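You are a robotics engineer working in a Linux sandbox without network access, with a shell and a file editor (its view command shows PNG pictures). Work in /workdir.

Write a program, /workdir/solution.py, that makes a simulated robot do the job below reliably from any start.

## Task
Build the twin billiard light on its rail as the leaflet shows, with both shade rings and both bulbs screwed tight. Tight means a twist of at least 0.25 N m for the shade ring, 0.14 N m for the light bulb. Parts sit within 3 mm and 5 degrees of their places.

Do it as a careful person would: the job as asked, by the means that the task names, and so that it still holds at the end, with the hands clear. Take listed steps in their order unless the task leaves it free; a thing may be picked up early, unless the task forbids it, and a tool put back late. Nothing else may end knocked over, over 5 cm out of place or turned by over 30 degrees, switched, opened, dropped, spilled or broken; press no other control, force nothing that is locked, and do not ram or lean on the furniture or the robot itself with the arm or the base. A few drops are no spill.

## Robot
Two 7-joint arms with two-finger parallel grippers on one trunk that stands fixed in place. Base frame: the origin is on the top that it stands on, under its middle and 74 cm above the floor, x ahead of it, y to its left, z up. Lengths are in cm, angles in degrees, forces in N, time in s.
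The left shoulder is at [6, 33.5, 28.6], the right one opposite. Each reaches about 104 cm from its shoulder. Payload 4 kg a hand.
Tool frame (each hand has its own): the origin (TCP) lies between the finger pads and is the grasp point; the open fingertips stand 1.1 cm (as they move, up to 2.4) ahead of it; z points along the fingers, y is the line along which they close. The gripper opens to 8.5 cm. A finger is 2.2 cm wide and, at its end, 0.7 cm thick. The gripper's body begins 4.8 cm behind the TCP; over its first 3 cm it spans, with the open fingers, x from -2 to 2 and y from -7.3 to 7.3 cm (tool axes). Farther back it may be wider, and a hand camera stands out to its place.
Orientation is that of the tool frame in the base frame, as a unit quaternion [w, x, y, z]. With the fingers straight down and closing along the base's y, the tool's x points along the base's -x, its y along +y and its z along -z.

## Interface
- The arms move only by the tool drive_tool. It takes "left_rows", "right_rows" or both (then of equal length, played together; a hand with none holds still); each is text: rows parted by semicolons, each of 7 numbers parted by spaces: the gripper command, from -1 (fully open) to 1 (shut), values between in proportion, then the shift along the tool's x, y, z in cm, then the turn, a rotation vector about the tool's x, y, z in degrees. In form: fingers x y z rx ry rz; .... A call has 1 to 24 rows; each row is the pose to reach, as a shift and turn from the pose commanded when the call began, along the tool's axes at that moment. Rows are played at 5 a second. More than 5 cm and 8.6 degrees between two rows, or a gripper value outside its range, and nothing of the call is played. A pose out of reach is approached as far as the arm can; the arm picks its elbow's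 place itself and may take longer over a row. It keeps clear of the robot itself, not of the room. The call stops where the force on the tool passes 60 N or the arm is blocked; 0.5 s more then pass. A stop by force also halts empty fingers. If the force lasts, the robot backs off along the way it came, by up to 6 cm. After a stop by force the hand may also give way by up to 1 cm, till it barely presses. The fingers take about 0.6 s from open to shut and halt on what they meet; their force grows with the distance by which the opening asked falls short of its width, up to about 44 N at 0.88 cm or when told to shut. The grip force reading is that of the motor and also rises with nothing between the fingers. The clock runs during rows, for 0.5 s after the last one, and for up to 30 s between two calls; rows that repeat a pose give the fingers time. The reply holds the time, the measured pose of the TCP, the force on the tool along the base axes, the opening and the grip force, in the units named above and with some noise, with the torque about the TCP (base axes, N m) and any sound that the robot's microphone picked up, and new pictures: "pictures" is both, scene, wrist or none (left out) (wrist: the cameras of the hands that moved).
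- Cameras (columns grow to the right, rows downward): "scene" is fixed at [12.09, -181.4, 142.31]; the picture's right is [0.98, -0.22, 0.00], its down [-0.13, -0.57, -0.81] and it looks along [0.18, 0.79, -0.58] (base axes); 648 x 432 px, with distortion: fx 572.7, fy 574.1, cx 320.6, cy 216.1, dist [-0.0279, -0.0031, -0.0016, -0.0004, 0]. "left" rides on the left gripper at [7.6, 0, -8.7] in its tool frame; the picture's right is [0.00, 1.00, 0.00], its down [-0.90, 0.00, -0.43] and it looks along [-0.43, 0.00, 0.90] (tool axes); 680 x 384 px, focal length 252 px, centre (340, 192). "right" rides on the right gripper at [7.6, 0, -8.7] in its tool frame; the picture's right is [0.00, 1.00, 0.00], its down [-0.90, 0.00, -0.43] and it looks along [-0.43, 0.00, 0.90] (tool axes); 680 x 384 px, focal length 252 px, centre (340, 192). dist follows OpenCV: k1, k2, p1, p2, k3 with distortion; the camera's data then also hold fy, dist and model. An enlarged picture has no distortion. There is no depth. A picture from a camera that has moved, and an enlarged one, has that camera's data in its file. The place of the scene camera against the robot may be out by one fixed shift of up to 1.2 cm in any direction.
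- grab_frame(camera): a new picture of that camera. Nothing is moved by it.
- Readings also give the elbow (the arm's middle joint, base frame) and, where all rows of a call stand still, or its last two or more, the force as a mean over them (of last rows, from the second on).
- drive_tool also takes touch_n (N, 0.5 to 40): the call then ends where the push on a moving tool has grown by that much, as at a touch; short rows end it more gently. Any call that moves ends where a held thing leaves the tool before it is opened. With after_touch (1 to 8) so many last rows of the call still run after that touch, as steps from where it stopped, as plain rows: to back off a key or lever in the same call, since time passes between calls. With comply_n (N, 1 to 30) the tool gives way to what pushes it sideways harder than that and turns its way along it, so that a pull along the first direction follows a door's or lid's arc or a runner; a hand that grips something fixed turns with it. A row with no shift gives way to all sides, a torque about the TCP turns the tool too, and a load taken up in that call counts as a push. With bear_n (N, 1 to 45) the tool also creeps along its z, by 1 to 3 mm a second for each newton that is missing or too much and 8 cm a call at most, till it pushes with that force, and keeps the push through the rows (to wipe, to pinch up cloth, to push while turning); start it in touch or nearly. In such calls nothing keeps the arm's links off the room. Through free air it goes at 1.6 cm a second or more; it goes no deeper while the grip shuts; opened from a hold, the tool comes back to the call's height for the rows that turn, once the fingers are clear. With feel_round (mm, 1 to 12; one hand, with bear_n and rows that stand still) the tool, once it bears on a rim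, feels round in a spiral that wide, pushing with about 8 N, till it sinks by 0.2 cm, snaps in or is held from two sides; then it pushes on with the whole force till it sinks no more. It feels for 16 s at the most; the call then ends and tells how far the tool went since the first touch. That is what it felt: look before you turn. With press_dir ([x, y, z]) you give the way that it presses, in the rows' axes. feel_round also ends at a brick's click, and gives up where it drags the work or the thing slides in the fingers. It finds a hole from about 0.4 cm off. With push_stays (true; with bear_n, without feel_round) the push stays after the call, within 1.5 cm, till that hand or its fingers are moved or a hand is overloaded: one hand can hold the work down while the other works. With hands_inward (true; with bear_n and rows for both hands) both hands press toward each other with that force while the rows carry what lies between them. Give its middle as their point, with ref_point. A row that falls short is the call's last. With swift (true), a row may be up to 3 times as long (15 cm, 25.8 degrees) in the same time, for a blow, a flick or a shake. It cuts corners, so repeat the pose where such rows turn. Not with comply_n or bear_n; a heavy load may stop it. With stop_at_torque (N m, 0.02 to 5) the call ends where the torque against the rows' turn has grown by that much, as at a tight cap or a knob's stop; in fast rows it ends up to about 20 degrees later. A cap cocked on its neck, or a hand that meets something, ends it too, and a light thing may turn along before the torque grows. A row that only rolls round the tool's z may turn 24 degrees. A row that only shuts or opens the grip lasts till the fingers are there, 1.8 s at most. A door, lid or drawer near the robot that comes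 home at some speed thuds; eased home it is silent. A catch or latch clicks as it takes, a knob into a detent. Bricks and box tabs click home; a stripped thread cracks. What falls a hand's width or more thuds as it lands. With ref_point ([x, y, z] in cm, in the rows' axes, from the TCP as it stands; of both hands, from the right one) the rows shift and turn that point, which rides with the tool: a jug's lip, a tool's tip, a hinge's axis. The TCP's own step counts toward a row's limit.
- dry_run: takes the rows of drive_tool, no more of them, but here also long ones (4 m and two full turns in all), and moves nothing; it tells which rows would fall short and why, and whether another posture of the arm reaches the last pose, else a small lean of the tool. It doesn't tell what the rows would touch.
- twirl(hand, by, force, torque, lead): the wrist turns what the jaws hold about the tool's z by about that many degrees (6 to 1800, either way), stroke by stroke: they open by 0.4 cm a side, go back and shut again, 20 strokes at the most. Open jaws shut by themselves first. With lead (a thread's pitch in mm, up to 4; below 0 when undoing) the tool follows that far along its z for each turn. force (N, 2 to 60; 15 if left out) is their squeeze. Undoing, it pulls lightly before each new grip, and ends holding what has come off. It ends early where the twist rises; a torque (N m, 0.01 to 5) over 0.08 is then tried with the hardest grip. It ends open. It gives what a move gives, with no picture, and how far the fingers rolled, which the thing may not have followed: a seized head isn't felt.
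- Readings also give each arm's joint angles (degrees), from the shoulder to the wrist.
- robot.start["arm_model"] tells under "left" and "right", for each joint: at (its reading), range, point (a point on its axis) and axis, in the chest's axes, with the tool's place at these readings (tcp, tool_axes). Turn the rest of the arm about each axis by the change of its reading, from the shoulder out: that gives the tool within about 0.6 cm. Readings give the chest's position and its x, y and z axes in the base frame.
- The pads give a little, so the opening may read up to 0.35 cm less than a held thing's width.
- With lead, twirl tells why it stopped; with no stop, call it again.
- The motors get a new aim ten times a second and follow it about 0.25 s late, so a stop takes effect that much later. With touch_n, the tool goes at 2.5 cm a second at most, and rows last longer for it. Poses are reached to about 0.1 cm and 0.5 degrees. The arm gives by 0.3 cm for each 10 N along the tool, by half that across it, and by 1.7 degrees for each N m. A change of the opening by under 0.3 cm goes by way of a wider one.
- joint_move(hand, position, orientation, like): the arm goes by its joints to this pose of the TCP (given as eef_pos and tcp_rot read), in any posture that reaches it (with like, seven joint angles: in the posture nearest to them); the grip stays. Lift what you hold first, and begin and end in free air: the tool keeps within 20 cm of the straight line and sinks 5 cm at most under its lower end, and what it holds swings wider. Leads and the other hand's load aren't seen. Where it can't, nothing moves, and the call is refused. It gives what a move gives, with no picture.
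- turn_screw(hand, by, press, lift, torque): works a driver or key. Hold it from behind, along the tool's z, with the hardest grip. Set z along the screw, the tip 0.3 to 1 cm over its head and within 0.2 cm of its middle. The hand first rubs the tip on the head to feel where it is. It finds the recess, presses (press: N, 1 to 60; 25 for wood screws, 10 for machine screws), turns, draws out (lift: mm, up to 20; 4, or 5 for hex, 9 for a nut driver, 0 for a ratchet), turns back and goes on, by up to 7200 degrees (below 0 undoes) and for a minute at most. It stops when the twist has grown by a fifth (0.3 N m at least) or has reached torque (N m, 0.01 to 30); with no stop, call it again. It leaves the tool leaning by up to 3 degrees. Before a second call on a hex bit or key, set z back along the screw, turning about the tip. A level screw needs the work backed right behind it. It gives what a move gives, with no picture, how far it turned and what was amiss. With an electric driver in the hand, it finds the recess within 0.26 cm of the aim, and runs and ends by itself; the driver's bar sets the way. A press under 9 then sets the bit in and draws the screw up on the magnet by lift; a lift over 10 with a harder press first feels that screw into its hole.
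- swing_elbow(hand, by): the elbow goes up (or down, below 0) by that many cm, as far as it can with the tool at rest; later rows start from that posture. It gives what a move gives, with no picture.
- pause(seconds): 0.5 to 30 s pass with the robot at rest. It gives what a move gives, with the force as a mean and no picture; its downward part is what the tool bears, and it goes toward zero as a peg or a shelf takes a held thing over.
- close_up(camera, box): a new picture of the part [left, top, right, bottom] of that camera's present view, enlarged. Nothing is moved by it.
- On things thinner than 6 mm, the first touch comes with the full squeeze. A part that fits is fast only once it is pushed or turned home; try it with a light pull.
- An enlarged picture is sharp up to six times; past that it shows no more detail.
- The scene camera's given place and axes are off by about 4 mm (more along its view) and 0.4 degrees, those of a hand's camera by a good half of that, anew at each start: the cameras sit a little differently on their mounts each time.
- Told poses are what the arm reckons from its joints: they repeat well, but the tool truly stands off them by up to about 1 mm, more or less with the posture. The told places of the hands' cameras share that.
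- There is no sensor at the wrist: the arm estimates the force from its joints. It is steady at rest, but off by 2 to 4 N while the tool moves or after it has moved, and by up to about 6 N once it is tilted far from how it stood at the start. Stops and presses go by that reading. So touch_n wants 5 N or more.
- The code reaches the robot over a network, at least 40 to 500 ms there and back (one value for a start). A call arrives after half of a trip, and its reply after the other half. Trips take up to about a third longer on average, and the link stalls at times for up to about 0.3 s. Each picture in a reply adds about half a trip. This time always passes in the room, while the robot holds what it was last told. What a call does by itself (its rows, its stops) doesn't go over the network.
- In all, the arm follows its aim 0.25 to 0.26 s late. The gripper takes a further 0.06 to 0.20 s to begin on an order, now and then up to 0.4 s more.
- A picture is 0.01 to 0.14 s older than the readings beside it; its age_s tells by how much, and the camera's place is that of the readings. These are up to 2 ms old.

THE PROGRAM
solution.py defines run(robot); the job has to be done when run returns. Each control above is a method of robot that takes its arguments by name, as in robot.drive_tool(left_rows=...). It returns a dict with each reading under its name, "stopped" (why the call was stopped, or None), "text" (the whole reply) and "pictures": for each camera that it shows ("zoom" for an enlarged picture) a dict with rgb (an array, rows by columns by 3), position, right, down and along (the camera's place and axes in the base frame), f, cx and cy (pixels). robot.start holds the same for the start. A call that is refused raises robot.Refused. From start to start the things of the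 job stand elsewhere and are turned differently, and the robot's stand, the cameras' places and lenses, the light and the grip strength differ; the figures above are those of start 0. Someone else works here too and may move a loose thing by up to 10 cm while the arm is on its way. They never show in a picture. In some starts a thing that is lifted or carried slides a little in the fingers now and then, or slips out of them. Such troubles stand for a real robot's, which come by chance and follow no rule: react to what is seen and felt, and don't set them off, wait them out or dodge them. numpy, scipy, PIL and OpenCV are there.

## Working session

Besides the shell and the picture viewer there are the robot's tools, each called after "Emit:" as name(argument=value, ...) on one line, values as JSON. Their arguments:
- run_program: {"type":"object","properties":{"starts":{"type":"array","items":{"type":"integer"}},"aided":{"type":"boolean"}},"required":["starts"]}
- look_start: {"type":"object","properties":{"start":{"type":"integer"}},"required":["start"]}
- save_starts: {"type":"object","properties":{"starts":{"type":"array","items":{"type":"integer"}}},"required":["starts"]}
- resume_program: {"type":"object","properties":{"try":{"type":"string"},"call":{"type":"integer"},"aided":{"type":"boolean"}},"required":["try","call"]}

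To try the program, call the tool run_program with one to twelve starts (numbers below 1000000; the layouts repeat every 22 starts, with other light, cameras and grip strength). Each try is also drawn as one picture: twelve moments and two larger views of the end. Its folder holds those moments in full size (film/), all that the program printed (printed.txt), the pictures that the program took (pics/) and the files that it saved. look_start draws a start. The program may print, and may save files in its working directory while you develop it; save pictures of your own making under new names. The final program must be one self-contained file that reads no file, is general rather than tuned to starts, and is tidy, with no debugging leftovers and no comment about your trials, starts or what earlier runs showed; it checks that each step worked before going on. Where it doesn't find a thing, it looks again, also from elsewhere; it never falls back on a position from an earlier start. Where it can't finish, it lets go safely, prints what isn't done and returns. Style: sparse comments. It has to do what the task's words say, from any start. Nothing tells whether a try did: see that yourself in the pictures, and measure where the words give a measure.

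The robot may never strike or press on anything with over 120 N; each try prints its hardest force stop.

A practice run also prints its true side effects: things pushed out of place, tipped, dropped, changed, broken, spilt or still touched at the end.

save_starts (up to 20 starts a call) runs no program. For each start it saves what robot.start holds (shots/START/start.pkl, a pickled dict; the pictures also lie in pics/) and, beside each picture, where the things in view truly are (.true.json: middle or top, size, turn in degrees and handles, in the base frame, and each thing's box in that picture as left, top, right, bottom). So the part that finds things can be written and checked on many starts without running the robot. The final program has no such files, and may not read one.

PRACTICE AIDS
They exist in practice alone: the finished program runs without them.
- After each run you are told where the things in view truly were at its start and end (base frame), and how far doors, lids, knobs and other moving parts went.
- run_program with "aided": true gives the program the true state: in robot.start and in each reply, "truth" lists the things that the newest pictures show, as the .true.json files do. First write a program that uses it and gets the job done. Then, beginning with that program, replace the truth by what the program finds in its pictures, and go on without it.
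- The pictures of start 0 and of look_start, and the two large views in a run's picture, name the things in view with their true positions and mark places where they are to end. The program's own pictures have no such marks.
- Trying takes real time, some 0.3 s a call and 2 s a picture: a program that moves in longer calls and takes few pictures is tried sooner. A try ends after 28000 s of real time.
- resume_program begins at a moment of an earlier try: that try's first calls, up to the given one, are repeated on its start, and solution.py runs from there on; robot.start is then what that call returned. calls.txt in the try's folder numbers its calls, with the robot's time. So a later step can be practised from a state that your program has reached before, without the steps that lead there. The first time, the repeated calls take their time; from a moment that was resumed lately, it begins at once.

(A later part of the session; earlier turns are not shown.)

```bash
cd /workdir; ls; wc -l src/*.py
```

```text
build.py
data.py
dev
ev
lay.py
lg
mont.py
pics
runs
shots
solution.py
src
start0
sub.py
  216 src/a_geo.py
  236 src/c_view.py
   33 src/cheat.py
  260 src/d_arm.py
  663 src/e_job.py
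   79 src/spy.py
 1487 total
```

```bash
cd /workdir; cat src/a_geo.py src/d_arm.py
```

```text
"""Builds the twin billiard light: collars, gaskets, shades, washers, rings, bulbs."""
from collections import Counter, namedtuple
from contextlib import suppress
from dataclasses import dataclass, field
from functools import cached_property
from itertools import combinations, compress, product

import cv2
import numpy as np
from numpy.linalg import norm
from scipy.optimize import least_squares
from scipy.spatial.transform import Rotation

UP = np.array([0.0, 0.0, 1.0])
FLAT = np.array([1.0, 1.0, 0.0])
BOARD_TOP, RAIL_TOP, SOCKET_TOP = 1.7, 4.7, 10.7
SOCKET_SPACING = 25.0
SHADE_FLOOR = 5.5
GLOBE_HEIGHT = 5.55
WRIST_LENGTH = 31.0
GRID = 0.5
GOOD_MATCH = 0.55
PATIENCE = 14

# stock and seat: height of the underside as laid out and when fitted
Shape = namedtuple("Shape", "radius bore height stock seat")
SHAPES = {
    "collar": Shape(2.9, 2.17, 3.8, 1.7, 4.7),
    "gasket": Shape(2.9, 2.05, 0.5, 4.1, 8.5),
    "shade": Shape(10.1, 2.1, 6.0, 1.7, 9.0),
    "washer": Shape(2.9, 2.05, 0.3, 4.1, 9.2),
    "ring": Shape(2.7, 2.08, 1.4, 1.7, 9.5),
    "bulb": Shape(2.27, 0.0, 7.8, 2.1, 8.3),
    "socket": Shape(2.0, 1.36, 6.0, 4.7, 4.7),
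    "holder": Shape(2.4, 0.0, 2.6, 1.7, 1.7),
}
ORDER = ("collar", "gasket", "shade", "washer", "ring", "bulb")
REVERSIBLE = ("collar", "gasket", "washer", "ring")
Thread = namedtuple("Thread", "start lead torque")
THREADS = {"ring": Thread(10.5, 2.5, 0.42), "bulb": Thread(9.35, 3.6, 0.28)}
# Height that a part's underside is lowered to, and under which it may be let go.
INSERTION = {"collar": (4.6, 9.5), "gasket": (10.55, 11.1), "shade": (8.9, 10.2), "washer": (9.9, 10.45),
             "ring": (10.3, 10.8), "bulb": (9.1, 9.9)}
# Rounds of overviews: arm, bearing and distance from its shoulder, lean.
SURVEYS = ([(1, -10, 72, 20), (1, -30, 55, 20), (0, 0, 33, 0), (0, 25, 55, 20), (0, 45, 45, 10)],
           [(0, -15, 55, 20), (0, 30, 72, 20), (1, -45, 45, 10), (1, -25, 65, 10), (1, 10, 55, 20)],
           [(1, -15, 45, 25), (1, -45, 65, 20), (0, 15, 40, 10), (0, 50, 60, 20), (0, 5, 65, 20)])
# Yaw, lean and the socket's place in the tool frame.
CALIBRATION_POSES = ((0, 20, (2, 6, 14)), (-45, 0, (3, -6, 14)), (-90, 0, (0, 0, 5)), (0, 20, (0, 0, 5)),
                     (45, 0, (5, 4, 5)), (90, 0, (0, 0, 5)), (90, 0, (0, 0, 14)))


@dataclass(eq=False)
class Thing:
    kind: str
    foot: np.ndarray
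    axis: np.ndarray = field(default_factory=UP.copy)

    @property
    def shape(self):
        return SHAPES[self.kind]

    @property
    def middle(self):
        return self.at(GLOBE_HEIGHT if self.kind == "bulb" else self.shape.height / 2)

    def at(self, height):
        return self.foot + height * self.axis

    def circle(self, radius, height, count):
        a = unit(np.cross(self.axis, [0.6, 0.8, 0.0]))
        t = np.linspace(0, 2 * np.pi, count, endpoint=False)[:, None]
        return self.at(height) + radius * (np.cos(t) * a + np.sin(t) * np.cross(self.axis, a))

    def hoops(self, margin=0.0):
        radius, height = self.shape.radius, self.shape.height
        profile = {"shade": [(2.1, 0), (SHADE_FLOOR, 0), (7.8, 3), (radius, height)],
                   "bulb": [(1.3, 0.25), (1.45, 2.4), (radius, GLOBE_HEIGHT), (1.8, 6.9), (0.7, 7.7)]}
        return np.array([self.circle(r + margin, h, 32 if radius > 5 else 16)
                         for r, h in profile.get(self.kind, [(radius, 0), (radius, height)])])

    def outline(self, margin=0.0):
        return self.hoops(margin).reshape(-1, 3)

    def move_to(self, other):
        self.foot, self.axis = other.foot, other.axis
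        if self.kind in REVERSIBLE and self.axis[2] < 0:
            self.foot, self.axis = self.at(self.shape.height), -self.axis

    def distance(self, points):
        h = (points - self.foot) @ self.axis
        r = np.sqrt(np.maximum(((points - self.foot) ** 2).sum(-1) - h ** 2, 0))
        radius, height = self.shape.radius, self.shape.height
        if self.kind == "shade":
            # The wall counts as thick, so that no path slips through it between two samples.
            inward, upward = unit([height, radius - SHADE_FLOOR])
            over = np.minimum(h, upward * h - inward * (r - SHADE_FLOOR))
            return np.maximum.reduce([over - 0.2, -over - 1.6, r - radius, h - height])
        if self.kind == "bulb":
            return np.minimum(np.hypot(r, h - GLOBE_HEIGHT) - radius, np.maximum.reduce([r - 1.4, h - 4, -h]))
        return np.maximum.reduce([r - radius, h - height, -h])


class Trouble(Exception):
    """A step went wrong and may be tried anew."""


class Lost(Exception):
    """The job can't be finished."""


def unit(v):
    v = np.asarray(v, float)
    return v / np.maximum(norm(v, axis=-1, keepdims=True), 1e-12)


def from_rotvec(v):
    return Rotation.from_rotvec(v, degrees=True).as_matrix()


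def rotvec(R):
    return Rotation.from_matrix(R).as_rotvec(degrees=True)


def turn(axis, degrees):
    return from_rotvec(unit(axis) * degrees)


def tilt(axis):
    return float(np.degrees(np.arccos(np.clip(axis[2], -1, 1))))


def righting(axis):
    return turn(np.cross(axis, UP), tilt(axis))


def apart(a, b):
    return float(norm((a - b) * FLAT))


def heading(degrees):
    return np.array([np.cos(np.radians(degrees)), np.sin(np.radians(degrees)), 0.0])


def bearing(v):
    return float(np.degrees(np.arctan2(v[1], v[0])))


def level(p, z):
    return np.array([p[0], p[1], z])


def grid(centre, radius):
    steps = np.arange(-radius, radius + GRID, GRID)
    return np.stack([*np.meshgrid(steps, steps, indexing="ij"), np.zeros((len(steps),) * 2)], -1) + centre * FLAT


def standing_poses(thing, radius):
    """Feet and axes of a thing that has been slid by up to `radius`."""
    feet = grid(thing.foot, radius).reshape(-1, 3) + thing.foot[2] * UP
    return feet, thing.axis + 0 * feet


def tool_axes(yaw, lean=0.0):
    """Fingers down, camera on the side `yaw`; `lean` swings the fingertips to that side."""
    x = heading(yaw)
    return np.column_stack([x, np.cross(-UP, x), -UP]) @ turn([0, 1, 0], lean)


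class Kinematics:
    def __init__(self, start, side):
        model = start["arm_model"][side]
        origin, axes = np.array(start["chest position"]), np.array(start["chest axes"])
        self.at = np.array(model["at"])
        self.low, self.high = np.array(model["range"]).T
        self.points = origin + np.array(model["point"]) @ axes
        self.axes = np.array(model["axis"]) @ axes
        self.tcp = origin + np.array(model["tcp"]) @ axes
        self.tool = (np.array(model["tool_axes"]) @ axes).T
        self.shoulder = self.points[1]
        self.roll_sense = np.sign(self.axes[6] @ self.tool[:, 2])

    def forward(self, q):
        R, t, points, axes = np.eye(3), np.zeros(3), [], []
        for point, axis, step in zip(self.points, self.axes, from_rotvec(self.axes * (q - self.at)[:, None])):
            points.append(R @ point + t)
            axes.append(R @ axis)
            t = t + R @ (point - step @ point)
            R = R @ step
        return R @ self.tcp + t, R @ self.tool, np.array(points), np.array(axes)

    def solve(self, p, R):
        """Joint angles with the elbow on top, or None out of reach."""
        wrist = p - WRIST_LENGTH * R[:, 2] - self.shoulder
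        q = np.array([bearing(wrist) * np.sign(self.axes[0, 2]), 30, 0, 80, 0, 70, 0.0])
        free = [0, 1, 3, 4, 5, 6]
        for _ in range(30):
            tcp, tool, points, axes = self.forward(q)
            miss = np.r_[p - tcp, 30 * np.radians(rotvec(R @ tool.T))]
            if norm(miss) < 0.02:
                q = (q + 180) % 360 - 180
                return q if np.all((q > self.low + 1) & (q < self.high - 1)) else None
            J = np.hstack([np.cross(axes, tcp - points), 30 * axes]).T[:, free]
            step = np.degrees(np.linalg.solve(J.T @ J + 0.5 * np.eye(6), J.T @ miss))
            q[free] += step * min(1.0, 25 / np.abs(step).max())
            q[3] = max(q[3], 3.0)
        return None

    def strain(self, p, R):
        """Cost of a pose: a low elbow, a folded or stretched arm and a wound wrist count."""
        q = self.solve(p, R)
        if q is None:
            return np.inf
        excess = np.array([(q[1] - 58) / 5, (q[3] - 138) / 4, (35 - q[3]) / 8, (abs(q[5]) - 100) / 6,
                           (20 - abs(q[5])) / 8, (abs(q[4]) - 90) / 20, (abs(q[6]) - 100) / 25])
        return float(np.sum(np.maximum(excess, 0) ** 2) + abs(q[6]) / 150)


def finger_reach(opening):
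    return float(np.interp(opening, [2.2, 4.4, 5.8, 7.0, 8.5], [2.42, 2.22, 2.0, 1.68, 1.1]))


def hand_points(opening):
    """Points on the outside of the fingers, the gripper, its camera and the wrist (tool frame)."""
    half, tip = opening / 2, finger_reach(opening)
    fingers = [(1.1, half, tip), (1.1, half + 0.75, tip), (1.1, half + 1.25, tip - 1), (1.1, half + 1.6, tip - 3),
               (1.4, half + 3.1, tip - 4.3), (1.9, half / 2 + 5.1, tip - 6.3), (1.9, 6.9, -7.8), (2.0, 2.0, -4.8)]
    housings = [(-5.4, 1.7, -8.1), (-5.4, 1.7, -12.2), (6.5, 1.3, -9.0), (9.0, 1.3, -8.0), (9.8, 1.3, -10.3),
                (3.5, 4.6, -13.5), (7.3, 4.6, -13.5), (7.3, 1.5, -13.5), (7.3, 4.6, -16.3)]
    points = [(x, side * y, z) for x, y, z in fingers + [(-x, y, z) for x, y, z in fingers] + housings for side in (-1, 1)]
    return np.array(points + [level(4.0 * heading(a), -z) for a in range(0, 360, 45) for z in range(10, 31, 5)])


def hide_hand(view, p, R, gap):
    half, tip = gap / 2, finger_reach(gap)
    pad = [(1.15, half, tip), (1.15, half + 0.8, tip), (1.15, half, tip - 4), (1.4, half + 1.5, tip - 3)]
    link = [(1.4, half, tip - 3), (1.6, half + 2.4, tip - 3.5), (2.0, half + 3.5, tip - 6), (2.0, 1.0, -6.0)]
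    for side in (-1, 1):
        for piece in (pad, link):
            view.hide(p + np.array([(i * x, side * y, z) for x, y, z in piece for i in (-1, 1)]) @ R.T)
    view.hide(p + np.array([(x, y, -4.8) for x in (-9, 2) for y in (-9, 9)]) @ R.T)


class Arm:
    def __init__(self, robot, side):
        self.robot, self.side = robot, side
        self.kin = Kinematics(robot.start, side)
        self.take(robot.start)
        self.opening = 8.5
        self.mount = np.zeros(6)
        picture = self.picture()
        self.lens = dict(picture, position=(picture["position"] - self.p) @ self.R,
                         **{k: picture[k] @ self.R for k in ("right", "down", "along")})

    def take(self, reply):
        def reading(name):
            return np.array(reply[f"{self.side}_{name}"], float)
        self.p, self.q, self.elbow = reading("eef_pos"), reading("joint angles"), reading("elbow")
        self.R = Rotation.from_quat(np.roll(reading("tcp_rot"), -1)).as_matrix()
        self.gap, self.squeeze = float(reading("finger_gap")), float(reading("finger_force"))
        return reply["stopped"]

    def outward(self, p):
        return bearing(p - self.kin.shoulder)

    def may_face(self, p, R):
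        """False where the camera would have to point back at the arm."""
        return R[:, 1] @ heading(self.outward(p) - 90) > -0.55

    def rest_pose(self):
        yaw = 12 if self.side == "left" else -12
        return level(self.kin.shoulder + 42 * heading(yaw), 38), tool_axes(yaw)

    def route(self, p, R, bow):
        """Poses from here to there, bowed by that share toward an easy distance from the shoulder."""
        q = self.kin.solve(p, R)
        if q is None:
            raise Trouble(f"a pose is out of the {self.side} arm's reach")
        # The wrist can't turn without end, so it sets which way round the hand goes.
        swing = self.kin.roll_sense * (self.q[6] - q[6]) + self.outward(p) - self.outward(self.p)
        swing += rotvec(turn(UP, -swing) @ R @ self.R.T)[2]
        remainder = rotvec(self.R.T @ turn(UP, -swing) @ R)
        shares = np.linspace(0, 1, 2 + int(max(apart(p, self.p) / 2.5, abs(swing) / 6, norm(remainder) / 6)))
        way = self.p + np.outer(shares, p - self.p)
        axes = np.array([turn(UP, s * swing) @ self.R @ from_rotvec(s * remainder) for s in shares])
        out = (way - WRIST_LENGTH * axes[:, :, 2] - self.kin.shoulder) * FLAT
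        return way + bow * np.sin(np.pi * shares)[:, None] * (42 * unit(out) - out), axes

    def play(self, rows, **options):
        fingers = np.clip(1 - self.opening / 4.25, -1, 1)
        text = ";".join(" ".join(f"{v:.4f}" for v in (fingers, *row)) for row in rows)
        return self.take(self.robot.drive_tool(**{self.side + "_rows": text}, **options))

    def fingers(self, opening):
        self.opening = opening
        self.play([np.zeros(6)])

    def go(self, *poses, step=4.0, rest=0, **options):
        """Straight lines through the poses; returns why it stopped short, or None."""
        path, p0, R0 = [], self.p, self.R
        for p, R in poses:
            swing = rotvec(R0.T @ R)
            n = max(1, int(np.ceil(max(norm(p - p0) / step, norm(swing) / 7))))
            path += [(p0 + (p - p0) * s, R0 @ from_rotvec(swing * s)) for s in np.arange(1, n + 1) / n]
            p0, R0 = p, R
        path += path[-1:] * rest
        for i in range(0, len(path), 24):
            leg = path[i:i + 24]
            stopped = self.play([np.r_[(p - self.p) @ self.R, rotvec(self.R.T @ R)] for p, R in leg], **options)
            if stopped or norm(self.p - leg[-1][0]) > 0.9 or norm(rotvec(self.R.T @ leg[-1][1])) > 1.5:
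                return stopped or "it fell short"
        return None

    def move(self, *poses, **options):
        stopped = self.go(*poses, **options)
        if stopped:
            raise Trouble(f"the {self.side} arm stopped: {stopped}")

    def settle(self, p, R):
        for _ in range(3):
            self.move((p, R), step=1.5, rest=1)
            if norm(self.p - p) < 0.04:
                break

    def touch(self, p, R, step=0.5, force=9):
        """Feels its way to the pose; true if it met something first."""
        return bool(self.go((p, R), step=step, touch_n=force))

    def reposture(self, p, R):
        orientation = np.roll(Rotation.from_matrix(R).as_quat(), 1)
        self.take(self.robot.joint_move(hand=self.side, position=p.tolist(), orientation=orientation.tolist(),
                                        like=self.kin.solve(p, R).tolist()))

    def raise_elbow(self):
        q = self.kin.solve(self.p, self.R)
        sag = 0 if q is None else self.kin.forward(q)[2][3, 2] - self.elbow[2]
        if sag > 1.5:
            self.take(self.robot.swing_elbow(hand=self.side, by=float(sag)))

    def picture(self):
        return self.robot.grab_frame(camera=self.side)["pictures"][self.side]

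    def look(self, points=None):
        """A new view from the hand, enlarged round the points if some are given."""
        size = np.array(self.lens["rgb"].shape[1::-1])
        low, high = 0 * size, size
        if points is not None:
            camera = dict(self.lens, position=self.p + self.R @ self.lens["position"],
                          **{k: self.R @ self.lens[k] for k in ("right", "down", "along")})
            uv = View(camera, self.mount).project(points)
            low, high = np.clip(uv.min(0), 0, size), np.clip(uv.max(0), 0, size)
        if np.all((high - low > 20) & (high - low < 0.9 * size)):
            box = [int(v) for v in (*low, *high)]
            view = View(self.robot.close_up(camera=self.side, box=box)["pictures"]["zoom"], self.mount)
        else:
            view = View(self.picture(), self.mount)
        hide_hand(view, self.p, self.R, self.gap)
        NOTE("look", self, None, view)
        return view

    def calibrate(self, sightings):
        """Fits the camera's mount to (view, point) sightings of one point at a known height; returns that point."""
        marks = [(view.picture, (point - view.eye) @ view.axes) for view, point in sightings]

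        def misses(x):
            result = [x[:3] / 0.3, x[3:6] / 0.25, [(x[8] - SOCKET_TOP) / 0.04]]
            for picture, seen in marks:
                view = View(picture, x[:6])
                miss = (x[6:] - view.eye) @ view.axes - seen
                result.append((miss - 0.75 * (miss @ unit(seen)) * unit(seen)) / 0.025)
            return np.concatenate(result)

        x = least_squares(misses, np.r_[self.mount, sightings[0][1]], loss="soft_l1", f_scale=2.0).x
        LOG("calibrated", self.side, x, np.abs(misses(x)[7:]).max().round(1))
        self.mount = x[:6]
        return x[6:]


class Bench:
    """What stands where."""

    def __init__(self, sockets, parts):
        self.sockets, self.parts = sockets, parts
        spots = [t.foot for t in parts if t.foot[2] > BOARD_TOP + 0.3]
        a, b = (t.foot for t in parts if t.kind == "bulb")
        spots += [(a + b) / 2] if apart(a, b) < 10 else []
        self.holders = [Thing("holder", level(spot, BOARD_TOP)) for spot in spots]
        self.front = np.mean([t.foot for t in parts], 0)

    def rail(self):
        """The rail's middle, its direction and the direction from it to the row of parts."""
        a, b = (s.foot for s in self.sockets)
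        middle, along = (a + b) / 2 * FLAT, unit((b - a) * FLAT)
        across = np.cross(along, UP)
        return middle, along, across * np.sign(across @ (self.front - middle))

    def on_rail_axes(self, points):
        middle, along, across = self.rail()
        return (points - middle) @ along, (points - middle) @ across, points[..., 2]

    def ground(self, points):
        u, v, _ = self.on_rail_axes(points)
        return BOARD_TOP * ((abs(u) < 46.3) & (abs(v - 5.4) < 16.8))

    def distance(self, points, without=()):
        u, v, z = self.on_rail_axes(points)
        rail = np.maximum.reduce([abs(u) - 22, abs(v) - 3.6, z - RAIL_TOP])
        # The leaflet leans back behind the board and behind whatever has rolled there.
        back = min(-12, self.on_rail_axes(np.array([t.middle for t in self.parts]))[1].min() - 4)
        leaflet = np.maximum(0.93 * (v - back + 0.4 * z), z - 29)
        d = np.minimum(rail, leaflet)
        low, high = points.reshape(-1, 3).min(0), points.reshape(-1, 3).max(0)
        for thing in self.sockets + self.parts + self.holders:
            if thing not in without and norm(np.clip(thing.middle, low, high) - thing.middle) < thing.shape.radius + 9:
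                d = np.minimum(d, thing.distance(points))
        return d

    def crowding(self, hands, without):
        """Cost of how near things are to sets of hand points; fingertips may come right down to the ground."""
        over_ground = hands[..., 2] - self.ground(hands)
        over_ground = np.where(hand_points(0)[:, 2] > 2, 20 * over_ground + 2, 3 * over_ground)
        room = np.minimum(self.distance(hands, without), over_ground).min(-1)
        return np.maximum(2 - room, 0) ** 2 + 30 * np.maximum(0.3 - room, 0) + 200 * np.maximum(-room, 0)

    def hides(self, thing, eye):
        ray = thing.middle + np.arange(2, 20, 0.8)[:, None] * unit(eye - thing.middle)
        return self.distance(ray, [t for t in self.parts if t.kind == thing.kind]).min() < -0.3

    def stack(self, socket):
        return [t for t in self.parts if apart(t.foot, socket.foot) < 0.6 and t.foot[2] < SOCKET_TOP]

    def shift_socket(self, socket, found):
        shift = (found.foot - socket.foot) * FLAT
        for thing in self.stack(socket) + [socket]:
            thing.foot = thing.foot + shift

    def level_off(self, part):
        """Takes a part that is seen nearly flat on the table, board or rail as lying just so."""
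        for height in (0.0, BOARD_TOP, RAIL_TOP, part.shape.stock):
            if tilt(part.axis) < (3 if part.kind == "shade" else 8) and abs(part.foot[2] - height) < 0.3:
                part.move_to(Thing(part.kind, level(part.middle, height)))

    def resting_poses(self, part, centre, radius):
        """Feet and axes in which a fallen part may lie round a place."""
        cells = grid(centre, radius + 11)
        heights = np.arange(0, 16, 0.4)
        solid = self.distance(cells[:, :, None] + heights[:, None] * UP, [part]) < 0.1
        relief = np.maximum((solid * heights).max(2), self.ground(cells))
        rows, columns = np.nonzero((norm(cells - centre * FLAT, axis=2) < radius) & (self.on_rail_axes(cells)[1] > -21))
        feet, axes = [], []
        for lean in {"shade": range(0, 41, 8), "bulb": (0, 20, 40, 60, 80, 100, 120)}.get(part.kind, range(0, 91, 15)):
            steps = 40 if part.kind == "shade" else 18
            for yaw in np.linspace(0, 360, 1 + int(steps * np.sin(np.radians(lean))), endpoint=False):
                model = Thing(part.kind, np.zeros(3), turn(heading(yaw), lean) @ UP)
                points = model.outline(-0.15) - model.middle
                i, j = np.rint(points[:, :2].T / GRID).astype(int)
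                spots = cells[rows, columns]
                low = self.ground(spots + points[points[:, 2].argmin()]) - points[:, 2].min()
                perched = (relief[rows[:, None] + i, columns[:, None] + j] - points[:, 2]).max(1)
                middles = np.vstack([spots + np.outer(low, UP), (spots + np.outer(perched, UP))[perched > low + 0.5]])
                feet.append(middles - model.middle)
                axes.append(model.axis + 0 * middles)
        return np.vstack(feet), np.vstack(axes)

    def others(self, part):
        return [t for t in self.sockets + self.parts if t is not part]

    def has_room_for(self, found, part):
        """False for a pose that only mirrors something else on the bench."""
        others = self.others(part)
        if any(norm(t.middle - found.middle) < (1.0 if t.kind == part.kind else 0.2) for t in others):
            return False
        if any(apart(found.foot, s.foot) < 1 for s in self.sockets) and found.foot[2] > found.shape.seat - 0.5:
            return True
        core = found.outline(-0.4)
        return min(d.min() for d in [core[:, 2] - self.ground(found.middle) / 2] + [t.distance(core) for t in others]) > -0.6
```

```bash
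cd /workdir; sed -n 1,340p src/e_job.py
```

```text
# relay: the part can't go on the socket in this grip and is first laid on the board
Grasp = namedtuple("Grasp", "p R entry width relay cost")
Pinch = namedtuple("Pinch", "height depth offset width relay cost")
PINCHES = {
    "collar": [Pinch(3.0, 1.3, 0, 5.8, False, 0), Pinch(1.9, 0.9, 0, 5.8, False, 1)],
    "gasket": [Pinch(0.45, 0.4, side, 1.1, False, 0) for side in (-2.4, 2.4)]
              + [Pinch(0.25, 0.8, side, 1.1, True, 0) for side in (-2.4, 2.4)]
              + [Pinch(0.25, 2.3, 0, 5.8, True, 8), Pinch(0.25, 0.7, 0, 5.8, True, 25)],
    "washer": [Pinch(0.15, 0.6, 0, 5.8, False, 0), Pinch(0.28, 0.25, 0, 5.8, False, 3)]
              + [Pinch(0.15, 0.7, side, 0.9, True, 6) for side in (-2.4, 2.4)],
    "ring": [Pinch(1.1, 0.85, 0, 5.4, False, 0), Pinch(1.2, 0.5, 0, 5.4, False, 3)]
            + [Pinch(1.1, 0.8, side, 0.9, True, 6) for side in (-2.25, 2.25)],
    "bulb": [Pinch(GLOBE_HEIGHT, 1.7, 0, 4.5, False, 0), Pinch(GLOBE_HEIGHT, 0.8, 0, 4.5, False, 3),
             Pinch(GLOBE_HEIGHT, 0.15, 0, 4.5, True, 2)],
}
SPINS = [turn(UP, yaw) for yaw in range(0, 360, 15)]


def opening_for(width):
    return 3.0 if width < 0.5 else width + 1.1


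def pinch_pose(pinch, yaw, lean):
    """Pose at which the pads meet an upright part at the origin, their lowest corner `depth` under the contact."""
    R, side = tool_axes(yaw, lean), (1 if lean >= 0 else -1)
    slope = np.tan(np.radians(max(abs(lean), 0.01)))
    ahead = (min(pinch.depth / slope, 2.2 * np.hypot(1, slope) - pinch.depth * slope) - pinch.depth * slope) / 2
    corner = (pinch.height - pinch.depth) * UP + pinch.offset * R[:, 1] - side * ahead * heading(yaw)
    return corner - R @ [-1.1 * side, 0, finger_reach(pinch.width)], R


def grasps(part):
    frames = [(part.foot, righting(part.axis).T)]
    if part.kind == "shade":
        for yaw, side in product(range(0, 360, 10), (90, -90)):
            foot, Q = frames[0]
            R = Q @ turn(heading(yaw + 90), 37.5) @ tool_axes(yaw + side)
            yield Grasp(foot + Q @ level(9.0 * heading(yaw), 4.75), R, -4.5 * R[:, 2], 0.27, False, 0.0)
        return
    if tilt(part.axis) > 55 and part.kind in REVERSIBLE:
        frames.append((part.at(part.shape.height), righting(-part.axis).T))
    if tilt(part.axis) > 30 and part.kind == "bulb":
        frames += [(part.middle - GLOBE_HEIGHT * Q[:, 2], Q) for Q in (turn(part.axis * FLAT, a) for a in (0, -18, 18))]
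    stances = [(lean, 0) for lean in range(-45, 61, 5)] + [(0, -0.9), (0, 0.9)]
    for pinch, (lean, slide) in product(PINCHES[part.kind], stances):
        p0, R0 = pinch_pose(pinch, bearing(part.axis), lean)
        for (foot, Q), spin in product(frames, SPINS):
            R = Q @ spin @ R0
            slant = tilt(-R[:, 2])
            if slant < 62 and abs(R[:, 1] @ part.axis) < 0.45:
                p = foot + Q @ spin @ p0 + slide * R[:, 0]
                cost = pinch.cost + abs(lean) / (25 * np.clip(pinch.depth, 0.3, 0.8)) + slant / 20 + 2 * abs(slide)
                yield Grasp(p, R, -3 * R[:, 2], pinch.width, pinch.relay, cost)
                if slant > 25 and not pinch.offset:
                    yield Grasp(p, R, 3 * UP - 8 * unit(R[:, 2] * FLAT), pinch.width, pinch.relay, cost + 2)


def alike(grasp, other):
    return grasp.width == other.width and norm(grasp.p - other.p) < 1.5 and np.sum(grasp.R * other.R) > 2.85


def arch(heights):
    """The lowest path without dips that stays over these heights."""
    top = np.array(heights)
    for i, j in combinations(range(len(top)), 2):
        top[i:j + 1] = np.maximum(top[i:j + 1], np.linspace(top[i], top[j], j - i + 1))
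    return top


class Hold:
    """A part in a hand."""

    def __init__(self, arm, part, grasp):
        self.arm, self.part, self.grasp = arm, part, grasp
        self.fix()

    def fix(self):
        self.foot, self.axis = (self.part.foot - self.arm.p) @ self.arm.R, self.part.axis @ self.arm.R

    def follow(self):
        self.part.foot, self.part.axis = self.arm.p + self.arm.R @ self.foot, self.arm.R @ self.axis
        return self.part

    def is_firm(self):
        squashed = self.part.kind == "gasket" and self.grasp.width > 3
        least = (0.3 if squashed or self.grasp.width < 2 else 0.85) * self.grasp.width
        return self.arm.gap > max(least, 1.04 * self.arm.opening)


class Job:
    def __init__(self, robot):
        self.robot = robot
        self.arms = [Arm(robot, side) for side in ("right", "left")]
        self.bench = None
        self.hold = None
        self.astray, self.offered, self.misses, self.nudges = set(), set(), [], 0
        self.todo = [(Thing(kind, np.zeros(3)), None) for kind in ORDER for _ in range(2)]

    # Moving about

    def fitter(self, socket):
        return self.arms[self.bench.sockets.index(socket)]

    def park(self):
        self.travel(*self.arm.rest_pose())

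    def use(self, arm):
        if arm is not self.arm:
            self.park()
            self.arm = arm
        return arm

    def travel(self, p, R):
        """Takes the working hand to a pose in an arch that clears everything and stays within reach."""
        arm, routes = self.arm, []
        if self.bench:
            self.duck_out()
        for bow in (0, 0.5, 1):
            way, axes = arm.route(p, R, bow)
            if self.bench:
                way[:, 2] = arch([self.clear_height(at, there, 1.2 if 0 < i < len(way) - 1 else 0.2)
                                  for i, (at, there) in enumerate(zip(way, axes))])
            poses = list(zip(way, axes))
            routes.append((max([arm.kin.strain(*pose) for pose in poses[2:-2:3]], default=0), poses))
            if routes[-1][0] < 3:
                break
        arm.move(*min(routes, key=lambda route: route[0])[1], (p, R), step=2.8 if self.hold else 4.2)
        arm.raise_elbow()

    def room(self, places, R):
        """How near the working hand and its load come to anything at each of these places."""
        arm = self.arm
        body, without = hand_points(max(arm.gap, arm.opening)), []
        if self.hold:
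            body, without = np.vstack([body, (self.hold.follow().outline() - arm.p) @ arm.R]), [self.hold.part]
        return self.bench.distance(places[:, None] + body @ R.T, without).min(1)

    def clear_height(self, p, R, margin):
        rises = np.arange(0, 26, 0.5)
        return p[2] + np.max(rises[self.room(p + np.outer(rises, UP), R) < margin] + 0.5, initial=0)

    def duck_out(self):
        """Draws the hand sideways from under a shade, to where it is free to rise."""
        arm = self.arm
        enough = min(self.room(arm.p[None], arm.R)[0] - 0.3, 0.7)
        for length, yaw in product(range(0, 15, 2), range(0, 360, 30)):
            out = arm.p + length * heading(yaw)
            way = np.vstack([np.linspace(arm.p, out, length + 1), out + np.outer(range(14), UP)])
            if (length or not yaw) and self.room(way, arm.R).min() > enough:
                return length and arm.touch(out, arm.R, step=1.0)

    def hover_over(self, socket, top):
        self.travel(level(socket.foot, top + 4.5), tool_axes(self.arm.outward(socket.foot)))

    # Choosing poses

    def crowding(self, p, R, opening, entry, without):
        """Cost of how near things are to the hand at a pose and on its way out."""
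        way = [entry * s for s in np.arange(0, 1, 1.3 / norm(entry))] + [entry + z * UP for z in np.arange(0, 12, 1.5)]
        return self.bench.crowding(p + hand_points(opening) @ R.T + np.array(way)[:, None], without).max()

    def placing(self, arm, part, grasp, target, without):
        """Cost and rotation of the best way to bring a part so held upright to a place."""
        best = (np.inf, None)
        for angle in sorted(range(-180, 180, 15), key=abs):
            T = turn(UP, angle) @ righting(part.axis)
            p, R, cost = target + T @ (grasp.p - part.foot), T @ grasp.R, abs(angle) / 300
            if cost < best[0] and arm.may_face(p, R):
                cost += self.crowding(p, R, opening_for(grasp.width), -3 * R[:, 2], [part] + without)
                if cost < min(best[0], 50) and (cost := cost + arm.kin.strain(p, R)) < best[0]:
                    best = (cost, T)
        return best

    def seating(self, arm, part, grasp, socket):
        stack = [t for t in self.bench.stack(socket) if t.kind != "shade"]
        return self.placing(arm, part, grasp, level(socket.foot, part.shape.seat + 1), stack + [socket])

    def choose(self, part, socket):
        """The arm and grasp that suit both the part as it lies and its socket."""
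        options, best = list(grasps(part)), (90.0, None, None)
        bodies = {width: hand_points(opening_for(width)) for width in {g.width for g in options}}
        crowded = self.bench.crowding(np.array([g.p + bodies[g.width] @ g.R.T for g in options]), [part])
        pads = np.array([[g.p + g.R @ [0, s * g.width, finger_reach(g.width)] for s in (-0.5, 0.5)] for g in options])
        crowded += 30 * (self.bench.distance(pads, [part] + [t for t in self.bench.parts if t.kind == "shade"]).min(1) < 0.1)
        costs = np.array([g.cost + 10 * g.relay + 5 * sum(alike(g, other) for other in self.misses) for g in options])
        for i in np.argsort(costs + crowded):
            if costs[i] + crowded[i] >= best[0]:
                break
            grasp = options[i]
            cost = costs[i] + self.crowding(grasp.p, grasp.R, opening_for(grasp.width), grasp.entry, [part])
            for arm in self.arms:
                total = cost + (0 if arm is self.fitter(socket) else 6)
                if total >= best[0] or not arm.may_face(grasp.p, grasp.R):
                    continue
                total += max(arm.kin.strain(grasp.p + s * (grasp.entry + 7 * UP), grasp.R) for s in (0, 1))
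                if total >= best[0]:
                    continue
                onward = 0 if grasp.relay else self.seating(arm, part, grasp, socket)[0]
                if total + min(onward, 25) < best[0]:
                    best = (total + min(onward, 25), arm, grasp._replace(relay=grasp.relay or onward > 25))
        if best[1] is None:
            raise Trouble(f"the {part.kind} lies where no hand can take it")
        LOG("choose", part.kind, best[1].side, round(best[0], 1), best[2].p, "yaw", round(bearing(best[2].R[:, 0])), "z", best[2].R[:, 2], best[2].width, best[2].relay, best[1].kin.solve(best[2].p, best[2].R).round())
        return best[1:]

    def vantages(self, thing, count):
        """Poses from which the working hand sees a thing from well different sides."""
        arm, options = self.arm, []
        for yaw, lean in product(range(-90, 91, 30), (-35, -20, 10, 30, 50, 65)):
            R = tool_axes(arm.outward(thing.middle) + yaw, lean)
            p = thing.middle - R @ [2, 0, 20]
            if self.crowding(p, R, 1.0, UP, []) < 1 and arm.kin.strain(p, R) < 1:
                options.append((p, R, p + R @ arm.lens["position"]))
        options = [option for option in options if not self.bench.hides(thing, option[2])] or options
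        sights = np.array([unit(thing.middle - eye) for _, _, eye in options]).reshape(-1, 3)
        chosen = []
        while len(chosen) < min(count, len(options)):
            chosen.append(((sights @ sights[chosen].T).max(1, initial=0.6) + 0.3 * sights[:, 2]).argmin())
        return [options[i][:2] for i in chosen]

    # Looking

    def survey(self):
        """Finds the sockets and both of each part, from more places if need be."""
        views, found = [], {}
        for stations in SURVEYS:
            for index, yaw, reach, lean in stations:
                arm = self.use(self.arms[index])
                self.travel(level(arm.kin.shoulder + reach * heading(yaw), 33), tool_axes(yaw, lean))
                views.append(arm.look())
            for kind in [k for k in ("socket",) + ORDER if k not in found]:
                results = detect(kind, *standing_poses(Thing(kind, np.array([55, 0, SHAPES[kind].stock])), 55), views, 6)
                LOG("survey", kind, [(t.foot[:2].round(1).tolist(), round(s, 2)) for t, s in results[:4]])
                taken = [t for pair in found.values() for t in pair]
                results = [(t, s) for t, s in results if s > 0.35 and all(apart(t.foot, o.foot) > 4 for o in taken)]
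                pairs = [(s + z, a, b) for (a, s), (b, z) in combinations(results, 2) if apart(a.foot, b.foot) > 4
                         and (kind != "socket" or abs(apart(a.foot, b.foot) - SOCKET_SPACING) < 2)]
                if pairs:
                    found[kind] = sorted(max(pairs, key=lambda p: p[0])[1:], key=lambda t: t.foot[1])
            if len(found) > len(ORDER):
                return Bench(found.pop("socket"), [t for kind in ORDER for t in found[kind]])
        raise Trouble("not found: " + ", ".join(k for k in ("socket",) + ORDER if k not in found))

    def calibrate(self, socket):
        arm, sightings = self.use(self.fitter(socket)), []
        for yaw, lean, offset in CALIBRATION_POSES:
            mouth = level(socket.foot, SOCKET_TOP)
            R = tool_axes(arm.outward(mouth) + yaw, lean)
            if arm.kin.strain(mouth - R @ offset, R) + self.crowding(mouth - R @ offset, R, 8.5, UP, []) < 8:
                self.travel(mouth - R @ offset, R)
                view = arm.look(socket.hoops(1.7)[-1])
                found, score = refine(socket, [view], 1.2, 0.8)
                if score > GOOD_MATCH:
                    sightings.append((view, found.at(socket.shape.height)))
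        if len(sightings) < 3:
            raise Trouble("a socket doesn't show from near by")
        socket.foot = level(arm.calibrate(sightings), RAIL_TOP)

    def confirm(self, part, shift):
        """Measures a resting part near where it is thought to be; false if it should show there and doesn't."""
        view = self.arm.look(part.outline(shift + 0.8)).block(self.bench.others(part))
        askew = tilt(part.axis) > 0.01
        found, score = refine(part, [view], shift, 0.3 if askew else 0.1, 3 * askew)
        LOG("confirm", part.kind, found.middle - part.middle, round(score, 2), view.pixels(part.outline())[1].mean(), ERR(found))
        if score > GOOD_MATCH:
            part.move_to(found)
        return score > GOOD_MATCH or view.pixels(part.outline())[1].mean() < 0.4

    def glance(self, things):
        """Follows standing things that have been slid aside."""
        view = self.arm.look() if things else None
        for thing in [t for t in things if match(t, [view], 0.3) < 0.5]:
            for found, score in detect(thing.kind, *standing_poses(thing, 12), [view], 3):
                if score > 0.62 and self.bench.has_room_for(found, thing):
                    LOG("glance", thing.kind, thing.foot, found.foot, round(score, 2), ERR(found))
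                    thing.move_to(found)
                    break

    def look_round(self, thing, part, count, points=None):
        """Views of where a part may be, from several sides."""
        arm = self.use(self.fitter(min(self.bench.sockets, key=lambda s: apart(s.foot, thing.middle))))
        arm.opening, views = 0.8, []
        for pose in self.vantages(thing, count):
            with suppress(Trouble):
                self.travel(*pose)
            views.append(arm.look(points).block(self.bench.others(part)))
        return views or [arm.look(points)]

    def look_closer(self, rough, part):
        views = self.look_round(rough, part, 3, rough.outline(4.0 if part.kind == "bulb" else 1.5))
        rivals = detect(part.kind, *self.bench.resting_poses(part, rough.middle, 1.2), views, 2, 0.8, 12)
        results = [refine(t, views, 0.6, 0.6, 15) for t in [rough] + [t for t, _ in rivals]]
        return max(results, key=lambda result: result[1] * self.bench.has_room_for(result[0], part))

    def follow_sockets(self, views):
        for socket in self.bench.sockets:
            for found, score in detect("socket", *standing_poses(socket, 5), views, 1):
                if score > GOOD_MATCH and apart(found.foot, socket.foot) > 0.4:
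                    LOG("socket moved", found.foot - socket.foot, round(score, 2))
                    self.bench.shift_socket(socket, found)

    def search(self, part):
        """Looks for a part in any pose, first where it was last and then all along the board."""
        middle, along, across = self.bench.rail()
        places = sorted((middle + u * along + v * across for u in (-36, -12, 12, 36) for v in (14, -4)),
                        key=lambda place: apart(place, part.foot))
        for place in [part.middle * FLAT] + 2 * places:
            views = self.look_round(Thing(part.kind, place + 5 * UP), part, 4)
            NOTE("search", self.arm, part, None, count=len(views), place=place)
            self.follow_sockets(views)
            results = detect(part.kind, *self.bench.resting_poses(part, place, 20), views, 10, 0.8, 12)
            LOG("search", part.kind, place, [(t.middle.round(1).tolist(), round(tilt(t.axis)), round(s, 2)) for t, s in results[:3]], ERR(part))
            for rough in [t for t, score in results if score > 0.38 and self.bench.has_room_for(t, part)][:2]:
                found, score = self.look_closer(rough, part)
                LOG("closer", found.middle, found.axis, round(score, 2), ERR(found))
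                if score > GOOD_MATCH + 0.03 and self.bench.has_room_for(found, part):
                    part.move_to(found)
                    return self.bench.level_off(part)
        raise Lost(f"the {part.kind} is nowhere to be seen")

    def sight_socket(self, socket):
        found, score = refine(socket, [self.arm.look(socket.hoops(2.0)[-1])], 0.7)
        if score < GOOD_MATCH:
            for rough, _ in detect("socket", *standing_poses(socket, 12), [self.arm.look()], 3)[:1]:
                found, score = refine(rough, [self.arm.look(rough.hoops(2.0)[-1])], 0.7)
        LOG("socket", found.foot - socket.foot, round(score, 2))
        if score > GOOD_MATCH:
            self.bench.shift_socket(socket, found)
        return score > GOOD_MATCH

    def check_shade(self, socket):
        """A shade lies loose till its ring is on; one that has come off is fitted anew."""
        loose = [t for t in self.bench.stack(socket) if t.foot[2] > SHAPES["shade"].seat - 0.2 and t.kind != "gasket"]
        if loose and loose[0].kind == "shade" and loose[-1].kind not in THREADS:
            score = match(loose[0], [self.arm.look()], 0.3)
            LOG("shade check", round(score, 2))
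            if score < 0.35:
```

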